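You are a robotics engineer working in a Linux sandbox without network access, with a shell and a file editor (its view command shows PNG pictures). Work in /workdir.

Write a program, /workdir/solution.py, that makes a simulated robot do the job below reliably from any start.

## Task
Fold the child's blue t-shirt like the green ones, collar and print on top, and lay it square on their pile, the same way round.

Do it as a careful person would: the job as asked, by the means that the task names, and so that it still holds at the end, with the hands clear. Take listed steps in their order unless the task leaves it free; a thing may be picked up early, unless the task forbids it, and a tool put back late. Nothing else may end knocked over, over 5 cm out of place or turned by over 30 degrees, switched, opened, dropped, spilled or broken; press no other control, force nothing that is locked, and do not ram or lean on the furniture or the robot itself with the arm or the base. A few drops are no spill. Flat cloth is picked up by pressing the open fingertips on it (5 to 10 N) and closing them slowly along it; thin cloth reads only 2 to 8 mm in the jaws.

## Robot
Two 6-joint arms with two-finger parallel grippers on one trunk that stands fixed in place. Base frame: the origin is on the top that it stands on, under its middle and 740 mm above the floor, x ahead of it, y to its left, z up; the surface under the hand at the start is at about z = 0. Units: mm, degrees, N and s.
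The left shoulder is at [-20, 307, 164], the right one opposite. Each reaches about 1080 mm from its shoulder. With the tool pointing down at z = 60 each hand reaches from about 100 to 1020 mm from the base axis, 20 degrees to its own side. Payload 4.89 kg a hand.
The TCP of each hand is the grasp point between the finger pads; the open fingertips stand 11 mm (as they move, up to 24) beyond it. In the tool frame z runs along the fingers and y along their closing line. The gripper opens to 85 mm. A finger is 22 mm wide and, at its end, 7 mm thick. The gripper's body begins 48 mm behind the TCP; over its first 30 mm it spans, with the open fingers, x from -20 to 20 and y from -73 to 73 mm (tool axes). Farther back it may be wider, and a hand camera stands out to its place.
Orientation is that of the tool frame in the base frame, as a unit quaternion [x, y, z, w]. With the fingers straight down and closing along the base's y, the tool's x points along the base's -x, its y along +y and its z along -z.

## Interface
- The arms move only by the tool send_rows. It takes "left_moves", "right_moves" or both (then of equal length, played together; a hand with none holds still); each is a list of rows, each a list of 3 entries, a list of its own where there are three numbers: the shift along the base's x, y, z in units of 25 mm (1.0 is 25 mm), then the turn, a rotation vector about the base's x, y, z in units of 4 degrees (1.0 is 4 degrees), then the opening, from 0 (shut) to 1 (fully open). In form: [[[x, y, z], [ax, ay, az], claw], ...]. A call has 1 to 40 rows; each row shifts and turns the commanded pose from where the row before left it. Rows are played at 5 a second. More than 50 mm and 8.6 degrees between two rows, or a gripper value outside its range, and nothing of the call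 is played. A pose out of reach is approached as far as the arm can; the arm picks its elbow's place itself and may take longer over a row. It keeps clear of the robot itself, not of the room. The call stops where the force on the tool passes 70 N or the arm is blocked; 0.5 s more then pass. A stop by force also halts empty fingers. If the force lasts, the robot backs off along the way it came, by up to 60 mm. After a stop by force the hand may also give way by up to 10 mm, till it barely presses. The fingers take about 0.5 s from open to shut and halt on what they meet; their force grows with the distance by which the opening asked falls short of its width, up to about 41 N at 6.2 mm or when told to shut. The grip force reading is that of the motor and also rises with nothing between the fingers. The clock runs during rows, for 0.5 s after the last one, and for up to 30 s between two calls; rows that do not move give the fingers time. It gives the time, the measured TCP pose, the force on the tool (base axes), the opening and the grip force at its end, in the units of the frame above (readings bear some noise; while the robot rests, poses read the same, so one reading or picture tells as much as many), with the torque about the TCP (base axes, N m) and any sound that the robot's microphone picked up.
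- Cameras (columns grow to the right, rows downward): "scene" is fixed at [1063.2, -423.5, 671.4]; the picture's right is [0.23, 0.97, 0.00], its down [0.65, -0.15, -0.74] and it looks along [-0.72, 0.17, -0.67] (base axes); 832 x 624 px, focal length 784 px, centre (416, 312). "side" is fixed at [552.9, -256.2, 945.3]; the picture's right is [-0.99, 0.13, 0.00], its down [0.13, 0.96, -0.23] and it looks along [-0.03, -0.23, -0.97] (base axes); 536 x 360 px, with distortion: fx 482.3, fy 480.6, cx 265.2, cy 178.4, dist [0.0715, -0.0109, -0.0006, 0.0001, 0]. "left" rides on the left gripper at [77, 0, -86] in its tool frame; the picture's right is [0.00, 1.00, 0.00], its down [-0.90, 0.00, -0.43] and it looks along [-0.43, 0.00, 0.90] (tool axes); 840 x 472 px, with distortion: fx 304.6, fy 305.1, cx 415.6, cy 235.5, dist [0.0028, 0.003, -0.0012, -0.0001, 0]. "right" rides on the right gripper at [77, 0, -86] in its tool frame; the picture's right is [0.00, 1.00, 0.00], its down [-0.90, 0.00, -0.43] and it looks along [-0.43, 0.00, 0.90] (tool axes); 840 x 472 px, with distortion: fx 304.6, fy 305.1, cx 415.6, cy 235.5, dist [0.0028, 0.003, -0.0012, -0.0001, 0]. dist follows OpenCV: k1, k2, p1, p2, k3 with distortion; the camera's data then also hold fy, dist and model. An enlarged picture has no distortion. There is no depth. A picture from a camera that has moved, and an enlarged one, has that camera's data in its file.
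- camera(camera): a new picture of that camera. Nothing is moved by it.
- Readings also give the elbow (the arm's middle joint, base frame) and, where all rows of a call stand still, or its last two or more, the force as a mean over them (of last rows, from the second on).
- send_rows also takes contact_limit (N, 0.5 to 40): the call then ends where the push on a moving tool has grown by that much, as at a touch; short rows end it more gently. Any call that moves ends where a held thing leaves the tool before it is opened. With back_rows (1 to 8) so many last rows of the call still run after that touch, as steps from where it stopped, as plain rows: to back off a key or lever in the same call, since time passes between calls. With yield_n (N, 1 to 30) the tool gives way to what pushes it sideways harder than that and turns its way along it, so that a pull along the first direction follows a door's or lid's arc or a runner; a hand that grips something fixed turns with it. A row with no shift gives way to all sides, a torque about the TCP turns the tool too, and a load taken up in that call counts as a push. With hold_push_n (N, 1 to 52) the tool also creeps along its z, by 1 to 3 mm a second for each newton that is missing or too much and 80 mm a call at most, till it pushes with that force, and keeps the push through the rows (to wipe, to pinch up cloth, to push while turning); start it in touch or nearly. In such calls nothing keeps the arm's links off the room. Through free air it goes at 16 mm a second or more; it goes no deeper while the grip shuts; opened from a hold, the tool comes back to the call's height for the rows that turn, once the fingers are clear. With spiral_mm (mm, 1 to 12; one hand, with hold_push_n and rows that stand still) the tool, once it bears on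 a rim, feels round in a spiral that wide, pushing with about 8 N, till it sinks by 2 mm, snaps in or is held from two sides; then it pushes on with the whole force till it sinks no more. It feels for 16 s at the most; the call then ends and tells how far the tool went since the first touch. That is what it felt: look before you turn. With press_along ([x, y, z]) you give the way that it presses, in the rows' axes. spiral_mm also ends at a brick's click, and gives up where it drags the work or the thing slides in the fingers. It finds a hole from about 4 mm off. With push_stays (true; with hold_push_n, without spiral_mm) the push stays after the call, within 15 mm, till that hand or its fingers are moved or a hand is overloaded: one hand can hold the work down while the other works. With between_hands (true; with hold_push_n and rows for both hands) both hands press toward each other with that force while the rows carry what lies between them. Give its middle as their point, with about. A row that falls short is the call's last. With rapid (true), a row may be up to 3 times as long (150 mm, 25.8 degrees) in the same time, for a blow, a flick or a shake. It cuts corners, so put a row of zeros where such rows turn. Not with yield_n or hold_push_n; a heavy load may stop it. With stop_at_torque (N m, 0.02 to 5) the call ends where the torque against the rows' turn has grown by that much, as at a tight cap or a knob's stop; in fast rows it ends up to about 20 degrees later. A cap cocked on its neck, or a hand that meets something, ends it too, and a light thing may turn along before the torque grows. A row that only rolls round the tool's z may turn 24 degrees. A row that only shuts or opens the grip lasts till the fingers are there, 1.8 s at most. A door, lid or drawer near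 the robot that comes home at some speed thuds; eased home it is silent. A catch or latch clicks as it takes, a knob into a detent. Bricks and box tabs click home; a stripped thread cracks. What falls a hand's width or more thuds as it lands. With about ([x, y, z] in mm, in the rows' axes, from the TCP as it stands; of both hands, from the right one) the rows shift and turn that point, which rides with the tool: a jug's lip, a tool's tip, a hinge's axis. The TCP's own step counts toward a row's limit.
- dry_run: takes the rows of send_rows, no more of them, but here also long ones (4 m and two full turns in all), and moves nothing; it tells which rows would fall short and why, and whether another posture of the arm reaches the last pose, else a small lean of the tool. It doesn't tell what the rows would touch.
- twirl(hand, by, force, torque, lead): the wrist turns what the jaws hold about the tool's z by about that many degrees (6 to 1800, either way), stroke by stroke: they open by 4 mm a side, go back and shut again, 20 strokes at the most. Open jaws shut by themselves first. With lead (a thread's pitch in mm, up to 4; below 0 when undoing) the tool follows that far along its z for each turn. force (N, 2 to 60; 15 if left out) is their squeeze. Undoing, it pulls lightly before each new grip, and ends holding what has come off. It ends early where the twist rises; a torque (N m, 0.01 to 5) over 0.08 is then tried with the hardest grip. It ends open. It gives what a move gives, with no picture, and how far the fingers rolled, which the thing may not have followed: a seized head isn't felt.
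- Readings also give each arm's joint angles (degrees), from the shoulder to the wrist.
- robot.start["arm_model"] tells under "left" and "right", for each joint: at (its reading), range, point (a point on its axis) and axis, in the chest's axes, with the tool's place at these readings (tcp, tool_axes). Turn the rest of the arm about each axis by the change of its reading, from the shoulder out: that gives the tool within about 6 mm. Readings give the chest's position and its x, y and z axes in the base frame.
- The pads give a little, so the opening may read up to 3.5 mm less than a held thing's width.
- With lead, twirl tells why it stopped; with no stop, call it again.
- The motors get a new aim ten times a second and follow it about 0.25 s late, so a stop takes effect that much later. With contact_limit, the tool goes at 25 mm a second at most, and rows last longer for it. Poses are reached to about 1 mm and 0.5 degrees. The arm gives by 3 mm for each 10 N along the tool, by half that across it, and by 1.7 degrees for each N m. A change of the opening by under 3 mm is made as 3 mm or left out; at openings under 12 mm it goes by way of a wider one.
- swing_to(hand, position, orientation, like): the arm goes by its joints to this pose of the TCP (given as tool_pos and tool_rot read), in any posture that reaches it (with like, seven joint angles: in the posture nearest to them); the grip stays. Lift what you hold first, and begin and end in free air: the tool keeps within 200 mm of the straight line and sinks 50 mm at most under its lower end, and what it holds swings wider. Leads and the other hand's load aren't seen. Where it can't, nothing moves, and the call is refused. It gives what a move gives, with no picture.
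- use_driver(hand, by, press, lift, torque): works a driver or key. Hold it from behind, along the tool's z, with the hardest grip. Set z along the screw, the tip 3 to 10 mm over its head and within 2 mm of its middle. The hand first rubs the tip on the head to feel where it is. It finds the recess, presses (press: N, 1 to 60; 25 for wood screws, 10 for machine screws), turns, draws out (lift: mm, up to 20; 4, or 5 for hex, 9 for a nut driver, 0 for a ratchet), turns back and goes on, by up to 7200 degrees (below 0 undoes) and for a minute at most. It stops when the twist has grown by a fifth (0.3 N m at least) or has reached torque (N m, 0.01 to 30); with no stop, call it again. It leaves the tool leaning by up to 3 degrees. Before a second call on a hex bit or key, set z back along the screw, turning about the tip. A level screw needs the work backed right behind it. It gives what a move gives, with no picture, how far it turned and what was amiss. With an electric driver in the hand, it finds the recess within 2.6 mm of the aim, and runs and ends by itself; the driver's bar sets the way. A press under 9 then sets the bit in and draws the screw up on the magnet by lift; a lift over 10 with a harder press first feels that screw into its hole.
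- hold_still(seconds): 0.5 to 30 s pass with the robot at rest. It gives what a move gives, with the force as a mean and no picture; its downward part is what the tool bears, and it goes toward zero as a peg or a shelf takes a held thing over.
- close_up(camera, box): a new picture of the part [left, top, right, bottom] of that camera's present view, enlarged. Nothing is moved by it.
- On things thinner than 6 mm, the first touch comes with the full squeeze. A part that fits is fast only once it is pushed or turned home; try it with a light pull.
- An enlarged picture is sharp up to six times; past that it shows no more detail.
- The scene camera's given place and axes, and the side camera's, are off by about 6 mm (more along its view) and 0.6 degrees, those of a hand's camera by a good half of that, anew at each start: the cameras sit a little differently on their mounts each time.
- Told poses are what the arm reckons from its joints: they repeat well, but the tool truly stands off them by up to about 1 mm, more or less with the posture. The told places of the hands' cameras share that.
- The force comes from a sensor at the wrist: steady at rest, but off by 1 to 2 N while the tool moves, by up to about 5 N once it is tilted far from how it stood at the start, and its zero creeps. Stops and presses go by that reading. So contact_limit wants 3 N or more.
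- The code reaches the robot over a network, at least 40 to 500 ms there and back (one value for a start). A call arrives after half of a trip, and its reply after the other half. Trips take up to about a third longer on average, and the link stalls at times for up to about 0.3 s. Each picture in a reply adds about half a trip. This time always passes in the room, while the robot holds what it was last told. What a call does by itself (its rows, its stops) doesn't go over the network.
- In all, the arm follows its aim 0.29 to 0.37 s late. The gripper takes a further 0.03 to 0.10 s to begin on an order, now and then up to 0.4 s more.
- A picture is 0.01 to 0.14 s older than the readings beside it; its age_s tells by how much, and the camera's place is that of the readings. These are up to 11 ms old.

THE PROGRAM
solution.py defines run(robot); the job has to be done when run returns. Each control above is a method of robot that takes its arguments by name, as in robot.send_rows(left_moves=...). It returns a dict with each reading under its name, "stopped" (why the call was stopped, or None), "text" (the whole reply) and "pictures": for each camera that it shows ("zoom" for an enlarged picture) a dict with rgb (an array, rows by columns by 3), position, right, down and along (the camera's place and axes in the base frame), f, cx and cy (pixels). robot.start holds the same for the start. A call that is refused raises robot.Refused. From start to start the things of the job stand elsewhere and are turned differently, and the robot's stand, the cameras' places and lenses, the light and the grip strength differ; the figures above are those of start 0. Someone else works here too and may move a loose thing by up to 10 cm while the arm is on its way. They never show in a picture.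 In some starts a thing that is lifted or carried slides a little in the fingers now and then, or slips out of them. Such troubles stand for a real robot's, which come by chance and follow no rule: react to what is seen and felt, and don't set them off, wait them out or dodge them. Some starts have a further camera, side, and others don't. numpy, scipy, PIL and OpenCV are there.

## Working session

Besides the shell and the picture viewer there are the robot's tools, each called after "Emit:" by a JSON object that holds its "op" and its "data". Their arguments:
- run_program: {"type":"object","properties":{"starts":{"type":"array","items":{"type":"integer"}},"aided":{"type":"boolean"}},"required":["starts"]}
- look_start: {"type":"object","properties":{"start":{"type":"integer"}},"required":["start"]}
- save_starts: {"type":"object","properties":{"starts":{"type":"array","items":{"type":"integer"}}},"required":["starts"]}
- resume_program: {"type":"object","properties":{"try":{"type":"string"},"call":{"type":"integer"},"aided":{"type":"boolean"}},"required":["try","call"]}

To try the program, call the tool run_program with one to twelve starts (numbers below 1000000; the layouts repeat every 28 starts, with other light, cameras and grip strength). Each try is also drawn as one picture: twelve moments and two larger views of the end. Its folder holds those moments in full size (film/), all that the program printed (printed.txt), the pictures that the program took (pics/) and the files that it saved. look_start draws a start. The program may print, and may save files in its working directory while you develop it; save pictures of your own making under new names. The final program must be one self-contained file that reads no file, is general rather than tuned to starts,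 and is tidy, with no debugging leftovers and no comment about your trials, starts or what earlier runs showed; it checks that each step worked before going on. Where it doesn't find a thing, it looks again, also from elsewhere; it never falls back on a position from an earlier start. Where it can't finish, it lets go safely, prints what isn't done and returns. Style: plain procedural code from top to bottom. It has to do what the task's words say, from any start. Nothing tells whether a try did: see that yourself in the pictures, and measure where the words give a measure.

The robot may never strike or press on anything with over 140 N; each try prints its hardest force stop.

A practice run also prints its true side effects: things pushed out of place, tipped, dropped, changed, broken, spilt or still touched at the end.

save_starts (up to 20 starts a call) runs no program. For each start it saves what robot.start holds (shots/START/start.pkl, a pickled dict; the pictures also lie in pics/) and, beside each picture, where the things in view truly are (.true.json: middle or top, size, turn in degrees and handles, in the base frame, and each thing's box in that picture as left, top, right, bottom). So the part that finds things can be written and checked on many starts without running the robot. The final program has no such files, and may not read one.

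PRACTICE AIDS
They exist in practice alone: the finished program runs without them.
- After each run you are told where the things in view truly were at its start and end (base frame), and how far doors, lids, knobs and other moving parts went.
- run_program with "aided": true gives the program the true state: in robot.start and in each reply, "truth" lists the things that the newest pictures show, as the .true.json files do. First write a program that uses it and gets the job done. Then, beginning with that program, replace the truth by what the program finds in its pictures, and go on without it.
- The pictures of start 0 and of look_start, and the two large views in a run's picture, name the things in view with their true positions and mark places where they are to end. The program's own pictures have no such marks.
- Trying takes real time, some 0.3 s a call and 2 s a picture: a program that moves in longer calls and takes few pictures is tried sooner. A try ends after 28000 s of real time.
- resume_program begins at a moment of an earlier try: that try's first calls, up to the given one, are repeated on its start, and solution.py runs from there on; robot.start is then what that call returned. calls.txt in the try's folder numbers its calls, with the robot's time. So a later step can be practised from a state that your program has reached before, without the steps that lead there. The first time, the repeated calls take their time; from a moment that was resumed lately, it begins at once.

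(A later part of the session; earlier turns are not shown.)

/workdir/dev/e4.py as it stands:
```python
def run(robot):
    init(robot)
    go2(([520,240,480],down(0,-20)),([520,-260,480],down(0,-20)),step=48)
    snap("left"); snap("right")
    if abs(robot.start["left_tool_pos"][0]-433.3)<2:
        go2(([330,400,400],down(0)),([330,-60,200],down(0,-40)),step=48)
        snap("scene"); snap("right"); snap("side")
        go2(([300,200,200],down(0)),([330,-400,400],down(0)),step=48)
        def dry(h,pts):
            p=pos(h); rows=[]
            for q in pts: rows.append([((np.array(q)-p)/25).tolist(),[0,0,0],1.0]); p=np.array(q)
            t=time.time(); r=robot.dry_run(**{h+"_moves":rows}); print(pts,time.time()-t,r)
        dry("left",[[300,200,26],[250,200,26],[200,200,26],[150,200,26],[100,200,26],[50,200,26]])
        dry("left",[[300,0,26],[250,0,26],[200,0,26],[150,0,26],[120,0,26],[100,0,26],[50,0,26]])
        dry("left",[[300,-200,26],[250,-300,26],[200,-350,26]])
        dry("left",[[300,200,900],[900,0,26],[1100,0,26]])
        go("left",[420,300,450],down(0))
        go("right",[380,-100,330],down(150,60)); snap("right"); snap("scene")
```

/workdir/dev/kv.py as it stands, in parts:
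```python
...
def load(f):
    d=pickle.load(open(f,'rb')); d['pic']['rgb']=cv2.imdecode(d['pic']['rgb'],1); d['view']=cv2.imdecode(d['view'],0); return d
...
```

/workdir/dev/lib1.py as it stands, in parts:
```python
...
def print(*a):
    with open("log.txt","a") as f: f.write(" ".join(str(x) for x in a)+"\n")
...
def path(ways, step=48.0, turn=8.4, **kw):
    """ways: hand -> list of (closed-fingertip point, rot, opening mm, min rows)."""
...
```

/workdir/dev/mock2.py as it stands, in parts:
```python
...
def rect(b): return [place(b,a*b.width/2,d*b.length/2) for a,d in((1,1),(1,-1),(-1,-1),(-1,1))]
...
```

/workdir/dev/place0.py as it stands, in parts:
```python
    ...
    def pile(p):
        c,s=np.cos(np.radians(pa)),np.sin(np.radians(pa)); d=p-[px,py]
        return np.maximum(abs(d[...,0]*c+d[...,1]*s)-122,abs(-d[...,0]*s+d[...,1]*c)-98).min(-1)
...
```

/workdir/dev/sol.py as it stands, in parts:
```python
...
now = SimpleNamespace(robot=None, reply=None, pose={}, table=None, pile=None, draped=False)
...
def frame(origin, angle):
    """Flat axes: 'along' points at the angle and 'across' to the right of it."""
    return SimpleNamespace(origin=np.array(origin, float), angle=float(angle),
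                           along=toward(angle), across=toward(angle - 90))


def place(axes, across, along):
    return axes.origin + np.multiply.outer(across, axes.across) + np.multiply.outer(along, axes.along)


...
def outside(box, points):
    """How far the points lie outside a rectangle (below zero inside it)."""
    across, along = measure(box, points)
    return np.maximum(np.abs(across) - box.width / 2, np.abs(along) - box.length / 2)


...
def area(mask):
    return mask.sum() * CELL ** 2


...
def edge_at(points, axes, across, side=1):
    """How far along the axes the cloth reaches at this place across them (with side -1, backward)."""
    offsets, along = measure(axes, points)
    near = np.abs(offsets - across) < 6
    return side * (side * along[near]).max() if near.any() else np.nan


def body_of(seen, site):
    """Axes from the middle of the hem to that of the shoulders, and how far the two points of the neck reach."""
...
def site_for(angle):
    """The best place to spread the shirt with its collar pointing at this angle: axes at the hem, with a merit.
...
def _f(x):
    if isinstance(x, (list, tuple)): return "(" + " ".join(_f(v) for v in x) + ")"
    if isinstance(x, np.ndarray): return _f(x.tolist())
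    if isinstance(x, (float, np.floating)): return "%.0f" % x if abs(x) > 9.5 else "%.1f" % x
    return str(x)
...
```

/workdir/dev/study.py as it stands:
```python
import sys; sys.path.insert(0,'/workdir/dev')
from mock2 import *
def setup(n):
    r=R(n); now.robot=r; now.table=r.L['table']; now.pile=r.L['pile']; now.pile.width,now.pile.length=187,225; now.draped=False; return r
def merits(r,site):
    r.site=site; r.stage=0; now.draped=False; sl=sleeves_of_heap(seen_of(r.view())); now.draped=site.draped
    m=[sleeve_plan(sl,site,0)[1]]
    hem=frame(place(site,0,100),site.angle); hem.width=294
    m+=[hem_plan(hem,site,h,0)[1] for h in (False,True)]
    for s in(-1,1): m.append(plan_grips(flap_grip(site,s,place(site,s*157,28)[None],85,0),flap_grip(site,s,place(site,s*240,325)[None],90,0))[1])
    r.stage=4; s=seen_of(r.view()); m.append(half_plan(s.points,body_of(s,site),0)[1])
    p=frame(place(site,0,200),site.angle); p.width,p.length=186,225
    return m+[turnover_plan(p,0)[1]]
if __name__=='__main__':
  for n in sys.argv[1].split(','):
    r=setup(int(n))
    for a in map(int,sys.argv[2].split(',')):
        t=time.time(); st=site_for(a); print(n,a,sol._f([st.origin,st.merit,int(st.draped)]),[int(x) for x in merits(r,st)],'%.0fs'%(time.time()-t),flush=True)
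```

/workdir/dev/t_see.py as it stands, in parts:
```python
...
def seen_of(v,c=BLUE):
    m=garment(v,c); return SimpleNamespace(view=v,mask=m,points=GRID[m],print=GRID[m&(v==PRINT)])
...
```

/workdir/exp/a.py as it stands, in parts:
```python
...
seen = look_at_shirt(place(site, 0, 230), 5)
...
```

```bash
cd /workdir && grep -rh -i "fall short\|falls short\|would" runs/*/printed.txt | cut -c1-700 | head -5; grep -n -B3 -A6 dry_run dev/e4.py dev/e5.py | cut -c1-220 | head -70; head -c 900 runs/003_start1/printed.txt
```

```text
dev/e4.py-9-        def dry(h,pts):
dev/e4.py-10-            p=pos(h); rows=[]
dev/e4.py-11-            for q in pts: rows.append([((np.array(q)-p)/25).tolist(),[0,0,0],1.0]); p=np.array(q)
dev/e4.py:12:            t=time.time(); r=robot.dry_run(**{h+"_moves":rows}); print(pts,time.time()-t,r)
dev/e4.py-13-        dry("left",[[300,200,26],[250,200,26],[200,200,26],[150,200,26],[100,200,26],[50,200,26]])
dev/e4.py-14-        dry("left",[[300,0,26],[250,0,26],[200,0,26],[150,0,26],[120,0,26],[100,0,26],[50,0,26]])
dev/e4.py-15-        dry("left",[[300,-200,26],[250,-300,26],[200,-350,26]])
dev/e4.py-16-        dry("left",[[300,200,900],[900,0,26],[1100,0,26]])
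dev/e4.py-17-        go("left",[420,300,450],down(0))
dev/e4.py-18-        go("right",[380,-100,330],down(150,60)); snap("right"); snap("scene")
--
dev/e5.py-30-            g=float(rng.choice([0.4,1.0]))
dev/e5.py-31-            # fine steps on the last leg
dev/e5.py-32-            W={h:[(w[0][0]+(w[1][0]-w[0][0])*k/30,down(w[0][1])) for k in range(31)] for h,w in ways.items()}
dev/e5.py:33:            try: r=robot.dry_run(**{h+"_moves":rows(h,w,g) for h,w in W.items()})
dev/e5.py-34-            except robot.Refused as e: print("refused",e); continue
dev/e5.py-35-            data.append((mode,g,ways,r["text"]))
dev/e5.py-36-    pickle.dump(data,open("dry.pkl","wb"))
[{'name': 'blue t-shirt', 'centre': [541.0, -264.0, 21.0], 'corners': [[612.0, -368.0, 3.0], [598.0, -153.0, 19.0], [395.0, -209.0, 3.0], [484.0, -403.0, 5.0]], 'top_z': 67.0, 'own_corners': [[501.0, -276.0, 3.0], [501.0, -301.0, 2.0], [597.0, -342.0, 1.0], [406.0, -237.0, 2.0]], 'lies_open': 0.29, 'neck': [517.0, -220.0, 1.0]}, {'name': 'folded green t-shirt', 'centre': [302.0, -490.0, 31.0], 'size': [189.0, 229.0, 21.0], 'yaw': 20.0, 'tilt': 0, 'foot_top_z': [21.0, 42.0]}, {'name': 'folded green t-shirt', 'centre': [293.0, -487.0, 10.0], 'size': [189.0, 229.0, 21.0], 'yaw': 17.0, 'tilt': 0, 'foot_top_z': [-2.0, 22.0]}]
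  t=2.2 real 2.5 l [419.6, 250.1, 300.4] w85.1 F[-0.2, -0.7, -0.6]  
  t=4.7 real 2.7 r [501.1, -264.4, 229.8] w85.1 F[-0.2, -0.5, -0.8]  
time: 4.7
left_tool_pos: [419.9, 249.7, 300.4]
left_tool_rot: [0.0, 1.0, 0.0, 0.0]
left_ft_force: [-0.1, -0.5, -0.8]
left_ft_torque:
```

```bash
cd /workdir && grep -rh -i "fall short" runs/*/log.txt runs/*/printed.txt | cut -c1-900 | head -5; ls runs/*/dry.pkl; python - <<'E'
import pickle,glob,collections,re
for f in glob.glob('/workdir/runs/*/dry.pkl')[:1]:
    d=pickle.load(open(f,'rb')); print(len(d)); seen=set()
    for m,g,w,t in d:
        k=re.sub(r'[\d.,]+ ?','',t)[:120]
        if k not in seen: seen.add(k); print(m,len(w),t[:600]); print()
E
```

```text
[[300, 200, 26], [250, 200, 26], [200, 200, 26], [150, 200, 26], [100, 200, 26], [50, 200, 26]] 0.38005900382995605 {'stopped': None, 'text': "left hand would fall short: row 4, 5, 6 (row 4: the arm would meet the robot's body; short by 28.0 mm and 0.0 degrees; no clear posture reaches the last pose from here; it does with the tool turned by [11.0, 11.0, 0.0] degrees about the base axes)", 'left hand would fall short': "row 4, 5, 6 (row 4: the arm would meet the robot's body; short by 28.0 mm and 0.0 degrees; no clear posture reaches the last pose from here; it does with the tool turned by [11.0, 11.0, 0.0] degrees about the base axes)", 'pictures': {}}
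[[300, 0, 26], [250, 0, 26], [200, 0, 26], [150, 0, 26], [120, 0, 26], [100, 0, 26], [50, 0, 26]] 0.40073466300964355 {'stopped': None, 'text': "left hand would fall short: row 6, 7 (row 6: the arm would meet the robot's body; short by 9.0 mm and 0.0 degrees; no clear posture reaches the last pose from here; it does with the tool turned by [-21.0, 21.0, 0.0] degrees about the base axes)", 'left hand would fall short': "row 6, 7 (row 6: the arm would meet the robot's body; short by 9.0 mm and 0.0 degrees; no clear posture reaches the last pose from here; it does with the tool turned by [-21.0, 21.0, 0.0] degrees about the base axes)", 'pictures': {}}
[[300, -200, 26], [250, -300, 26], [200, -350, 26]] 0.46441125869750977 {'stopped': None, 'text': 'left hand would fall short: row 2, 3 (row 2: the arm would meet the other arm; short by 71.0 mm and 0.0 degrees; no clear posture reaches the last pose from here)', 'left hand would fall short': 'row 2, 3 (row 2: the arm would meet the other arm; short by 71.0 mm and 0.0 degrees; no clear posture reaches the last pose from here)', 'pictures': {}}
[[300, 200, 900], [900, 0, 26], [1100, 0, 26]] 0.7023007869720459 {'stopped': None, 'text': 'left hand would fall short: row 1, 2, 3 (row 1: joint 3 at its end (1 is at the shoulder); short by 185.0 mm and 0.0 degrees; no clear posture reaches the last pose from here)', 'left hand would fall short': 'row 1, 2, 3 (row 1: joint 3 at its end (1 is at the shoulder); short by 185.0 mm and 0.0 degrees; no clear posture reaches the last pose from here)', 'pictures': {}}
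runs/007_start14/dry.pkl
runs/007_start15/dry.pkl
runs/007_start16/dry.pkl
runs/007_start2/dry.pkl
runs/007_start25/dry.pkl
runs/007_start7/dry.pkl
300
0 1 left hand would fall short: row 27, 28, 29, 30, 31 (row 27: the arm would meet the robot's body; short by 14.0 mm and 0.0 degrees; no clear posture reaches the last pose from here)

0 1 right hand would fall short: row 28, 29, 30, 31 (row 28: the arm would meet the robot's body; short by 18.0 mm and 0.0 degrees; another posture of the arm reaches the last pose)

0 1 left hand would fall short: row 27, 28, 29, 30, 31 (row 27: the arm can't take that pose from this posture; short by 11.0 mm and 0.0 degrees; no clear posture reaches the last pose from here; it does with the tool turned by [13.0, 8.0, 0.0] degrees about the base axes)

0 1 right hand would fall short: row 30, 31 (row 30: the arm would meet the robot's body; short by 11.0 mm and 0.0 degrees; no clear posture reaches the last pose from here)

0 1 every row is in reach

0 1 right hand would fall short: row 29, 30, 31 (row 29: joint 6 at its end (1 is at the shoulder); short by 12.0 mm and 0.0 degrees; another posture of the arm reaches the last pose)

0 1 left hand would fall short: row 21, 22, 23, 24, 25, 26, 27, 28, 29, 30, 31 (row 21: the arm would meet the robot's body; short by 5.0 mm and 0.0 degrees; another posture of the arm reaches the last pose)

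0 1 left hand would fall short: row 23, 24, 25, 26, 27, 28, 29, 30, 31 (row 23: joint 6 at its end (1 is at the shoulder); short by 17.0 mm and 0.0 degrees; no clear posture reaches the last pose from here; it does with the tool turned by [29.0, -6.0, 0.0] degrees about the base axes)

0 1 right hand would fall short: row 26, 27, 28, 29, 30, 31 (row 26: joint 6 at its end (1 is at the shoulder); short by 16.0 mm and 0.0 degrees; no clear posture reaches the last pose from here)

0 1 left hand would fall short: row 20, 21, 22, 23, 24, 25, 26, 27, 28, 29, 30, 31 (row 20: joint 6 at its end (1 is at the shoulder); short by 8.0 mm and 0.0 degrees; another posture of the arm reaches the last pose)

1 2 left hand would fall short: row 27 (row 27: the arm would meet the other arm; short by 3.0 mm and 0.0 degrees; another posture of the arm reaches the last pose)

1 2 right hand would fall short: row 27 (row 27: the arm would meet the other arm; short by 5.0 mm and 0.0 degrees; another posture of the arm reaches the last pose)

1 2 left hand would fall short: row 1, 2, 3, 4, 5, 6, 7, 8, 9, 10, 11, 12, 13, 14, 15, 16, 17, 18, 19, 20, 21, 22, 23, 24, 25, 26, 27, 28, 29, 30, 31 (row 1: the arm would meet the other arm; short by 147.0 mm and 22.0 degrees; no clear posture reaches the last pose from here; it does with the tool turned by [-12.0, 9.0, 0.0] degrees about the base axes)
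right hand would fall short: row 29, 30, 31 (row 29: the arm would meet the robot's body; short by 7.0 mm and 0.0 degrees; no clear posture reaches the last pose from here; it does with the tool turned by [1.0, 15.0, 0.0] degrees about the base ax
```

```bash
cd /workdir && export OMP_NUM_THREADS=1 OPENBLAS_NUM_THREADS=1 && cat dev/t_see.py | head -30; cat > tmp/sh.py <<'E'
import sys; sys.path.insert(0,'/workdir/dev')
from kv import *
import sol; sol.note=lambda *a:0
for run,s,ks,ang in (('015',1,(11,14),-75),('015',17,(11,14),-75),('015',3,(14,17,20,26,29,32),0),('015',20,(12,),0),('015',9,(12,),0),('016',17,(0,),-75),('017',17,(0,),-75),('018',17,(0,),-75)):
    for k in ks:
        d=load(glob.glob(f'/workdir/runs/{run}_start{s}/k_{k:03d}_*.pkl')[0]); now.table=d['table']; now.pile=d['pile']
        seen=seen_of(d['view']); b=body_of(seen,frame((0,0),ang))
        print(run,s,k,'len %.0f un %.0f'%(b.length,b.uneven),[int(np.nan_to_num(edge_at(seen.points,b,u))) for u in (-135,-110,-85,-50,0,50,85,110,135)],int(area(seen.mask)/1000))
E
python tmp/sh.py; cat > tmp/sb.py <<'E'
import sys; sys.path.insert(0,'/workdir/dev')
from study import *
for n in (5,6,9,12,15,18,20,21,22,23,25,27):
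    r=setup(n); st=site_for(0); t=now.table
    C=np.array(rect(t)); c=C[np.argmax(C[:,0])]
    print(n,'pile',sol._f([now.pile.origin,now.pile.angle]),'corner',sol._f(c),'site',sol._f([st.origin,st.merit]),'overhang',[[int(outside(t,place(frame((100,now.pile.origin[1]),0),u,a))) for u in (-214,214)] for a in (325,350,410)])
E
python tmp/sb.py
```

```text
import sys,glob,pickle,json,os,time; sys.path.insert(0,'/workdir/dev')
from sol import *
import sol,geo
sol.note=lambda *a: print(' ',*[sol._f(x) for x in a])
def vw(p,h):
    lab=classify(p); px=np.nan_to_num(project(p,np.dstack([GRID,np.broadcast_to(h,GRID.shape[:2])]))[0],nan=-9).astype(np.float32)
    return cv2.remap(lab,px[...,0],px[...,1],0)
def seen_of(v,c=BLUE):
    m=garment(v,c); return SimpleNamespace(view=v,mask=m,points=GRID[m],print=GRID[m&(v==PRINT)])
def px(p): return (int((798-p[1])/2),int((998-p[0])/2))
def img(v,m=None):
    im=sol.COLS[v]
    if m is not None: im[grown(m,1)&~m]=(0,0,255)
    return np.ascontiguousarray(im[::-1,::-1])
def box(im,b,c=(255,0,255)): cv2.polylines(im,[np.array([px(place(b,a*b.width/2,d*b.length/2)) for a,d in((1,1),(1,-1),(-1,-1),(-1,1))])],True,c,1)
def truth(n):
    T={}
    for f in sorted(glob.glob(f'/workdir/shots/{n}/pics/*.true.json')):
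        for x in json.load(open(f))['things']: T[(x['name'],x['centre'][2])]=x
    return [x for k,x in T.items() if 'blue' in k[0]][0],sorted([x for k,x in T.items() if 'green' in k[0]],key=lambda x:x['centre'][2])
if __name__=='__main__':
  ims=[]; L={}
  for n in (2,5,6,7,9,12,14,15,16,18,20,21,23,25,27):
    fs=sorted(glob.glob(f'runs/00[67]_start{n}/pics/00[2356]_[lr]*.png')); pics=[geo.load(f) for f in fs]
    v=np.zeros(GRID.shape[:2],np.uint8)
    for p in pics: v=merged(v,vw(p,0.))
    t=time.time(); now.table=fit_table(v); t=time.time()-t
    b,g=truth(n)
    near=lambda c:min(pics,key=lambda p:np.linalg.norm(p['position'][:2]-c[:2]-np.array([60,0])))
    s=seen_of(vw(near(np.array(g[0]['centre'] if g else (130,-215))),34.),GREEN)
015 1 11 len 387 un 37 [331, 342, 348, 365, 410, 401, 394, 387, 382] 126
015 1 14 len 412 un 1 [373, 386, 393, 405, 406, 411, 390, 383, 373] 132
015 17 11 len 404 un 18 [354, 362, 368, 378, 401, 402, 391, 382, 374] 133
015 17 14 len 412 un 1 [370, 379, 389, 407, 403, 411, 393, 382, 370] 130
015 3 14 len 381 un 30 [363, 371, 377, 385, 379, 362, 359, 355, 353] 128
015 3 17 len 398 un 1 [356, 366, 375, 398, 385, 397, 380, 368, 355] 124
015 3 20 len 389 un 0 [349, 358, 369, 389, 377, 389, 371, 360, 347] 123
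015 3 26 len 407 un 4 [370, 380, 392, 409, 391, 395, 381, 371, 361] 130
015 3 29 len 401 un 4 [363, 375, 385, 403, 390, 398, 378, 366, 356] 126
015 3 32 len 394 un 5 [355, 366, 379, 396, 381, 391, 368, 357, 345] 123
015 20 12 len 417 un 9 [380, 382, 381, 421, 406, 410, 408, 398, 387] 138
015 9 12 len 420 un 12 [379, 390, 406, 425, 409, 410, 401, 391, 354] 138
016 17 0 len 380 un 21 [336, 342, 347, 357, 395, 388, 382, 376, 370] 127
017 17 0 len 390 un 14 [364, 369, 374, 381, 387, 388, 380, 371, 361] 129
018 17 0 len 428 un 2 [384, 396, 409, 428, 414, 426, 409, 397, 384] 141
5 pile ((452 52) 228) corner (735 13) site ((128 15) 40) overhang [[-40, -94], [-22, -77], [19, -34]]
6 pile ((406 -20) 217) corner (709 -21) site ((118 -20) 33) overhang [[-49, -50], [-31, -32], [11, 10]]
9 pile ((464 -5.5) 203) corner (743 13) site ((133 10) 47) overhang [[-86, -60], [-68, -43], [-26, 0]]
12 pile ((403 32) 209) corner (743 21) site ((133 20) 50) overhang [[-65, -81], [-47, -63], [-5, -21]]
15 pile ((366 -21) 252) corner (671 -51) site ((98 -45) 13) overhang [[-1, -43], [16, -26], [58, 16]]
18 pile ((511 -5.0) 237) corner (739 17) site ((133 15) 44) overhang [[-86, -55], [-68, -37], [-26, 5]]
20 pile ((470 -25) 230) corner (743 13) site ((133 10) 45) overhang [[-100, -46], [-82, -29], [-40, 13]]
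21 pile ((400 28) 217) corner (705 -25) site ((118 -25) 28) overhang [[-8, -84], [8, -66], [51, -24]]
22 pile ((510 -34) 225) corner (743 13) site ((133 10) 47) overhang [[-106, -40], [-88, -22], [-46, 19]]
23 pile ((450 -56) 233) corner (671 -51) site ((98 -45) 17) overhang [[-26, -18], [-8, 0], [33, 41]]
25 pile ((450 -38) 224) corner (667 -55) site ((98 -50) 15) overhang [[-7, -32], [10, -14], [53, 28]]
27 pile ((428 -13) 212) corner (743 13) site ((133 10) 45) overhang [[-91, -55], [-74, -37], [-31, 4]]
```

```bash
cd /workdir && grep -H -B1 -A1 "left the tool" runs/*/log.txt runs/*/printed.txt | cut -c1-250 | head -50; grep -h "^packet\|^strip\|^beyond" runs/015_start{1,17,20,9}/log.txt
```

```text
runs/011_start113/log.txt-  t=98.6 real 123 l [608.4, 6.7, 27.8] w2.2 F[-1.3, -2.1, 5.9] r [614.0, -127.7, 27.4] w7.0 F[-0.2, -0.5, 6.3] 
runs/011_start113/log.txt:  t=99.9 real 14 l [581.8, 6.9, 103.1] w2.2 F[-0.8, -1.3, -1.1] r [583.6, -128.5, 103.3] w0.0 F[0.3, -0.4, -0.3] stopped in row 4 (right hand): the held thing left the tool; the commanded pose is now the
runs/011_start113/log.txt-   OFF left 339
--
runs/012_start141/log.txt-   OFF right 14
runs/012_start141/log.txt:  t=168.2 real 17 r [282.6, -437.0, 153.4] w70.0 F[0.2, 0.3, 0.4] stopped in row 2 (right hand): the held thing left the tool; the commanded pose is now the
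runs/012_start141/log.txt-  t=169.3 real 7 r [298.2, -481.3, 153.5] w70.0 F[0.3, 0.1, -0.4] 
--
runs/012_start141/log.txt-   OFF right 18
runs/012_start141/log.txt:  t=174.4 real 14 r [297.8, -479.6, 151.9] w70.0 F[0.3, 0.5, 0.1] stopped in row 3 (right hand): the held thing left the tool; the commanded pose is now the
runs/012_start141/log.txt-  t=178.0 real 6 r [392.2, -489.5, 351.5] w85.1 F[-0.1, -1.3, -0.1] 
beyond -1 74
beyond -1 116
beyond -1 -6.0
beyond -1 -6.3
beyond 1 64
beyond 1 100
beyond 1 -9.5
beyond 1 2.6
strip (295 216) -72 426 1.1
strip (354 24) -71 214 0.0
packet (352 27) -72 168 220 -72 179 36440
beyond -1 72
beyond -1 103
beyond -1 -14
beyond -1 -4.9
beyond 1 67
beyond 1 95
beyond 1 -6.6
beyond 1 -5.7
strip (298 212) -73 422 2.0
strip (354 25) -72 220 1.5
packet (351 29) -74 169 229 -72 176 36980
beyond -1 71
beyond -1 141
beyond -1 -11
beyond -1 -7.1
beyond 1 70
beyond 1 135
beyond 1 3.4
beyond 1 23
beyond 1 1.8
beyond 1 20
strip (119 3.0) 1.4 418 4.6
strip (316 8.7) 3.1 218 5.6
packet (312 2.1) 1.8 182 225 1.3 198 38548
packet (318 -1.5) 5.7 180 231 6.6 197 38312
beyond -1 77
beyond -1 135
beyond -1 -7.4
beyond -1 7.2
beyond 1 67
beyond 1 150
beyond 1 -1.8
beyond 1 13
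strip (126 21) 0.6 425 11
strip (326 24) 1.6 221 12
packet (322 29) -1.7 182 236 0.0 198 40764
```

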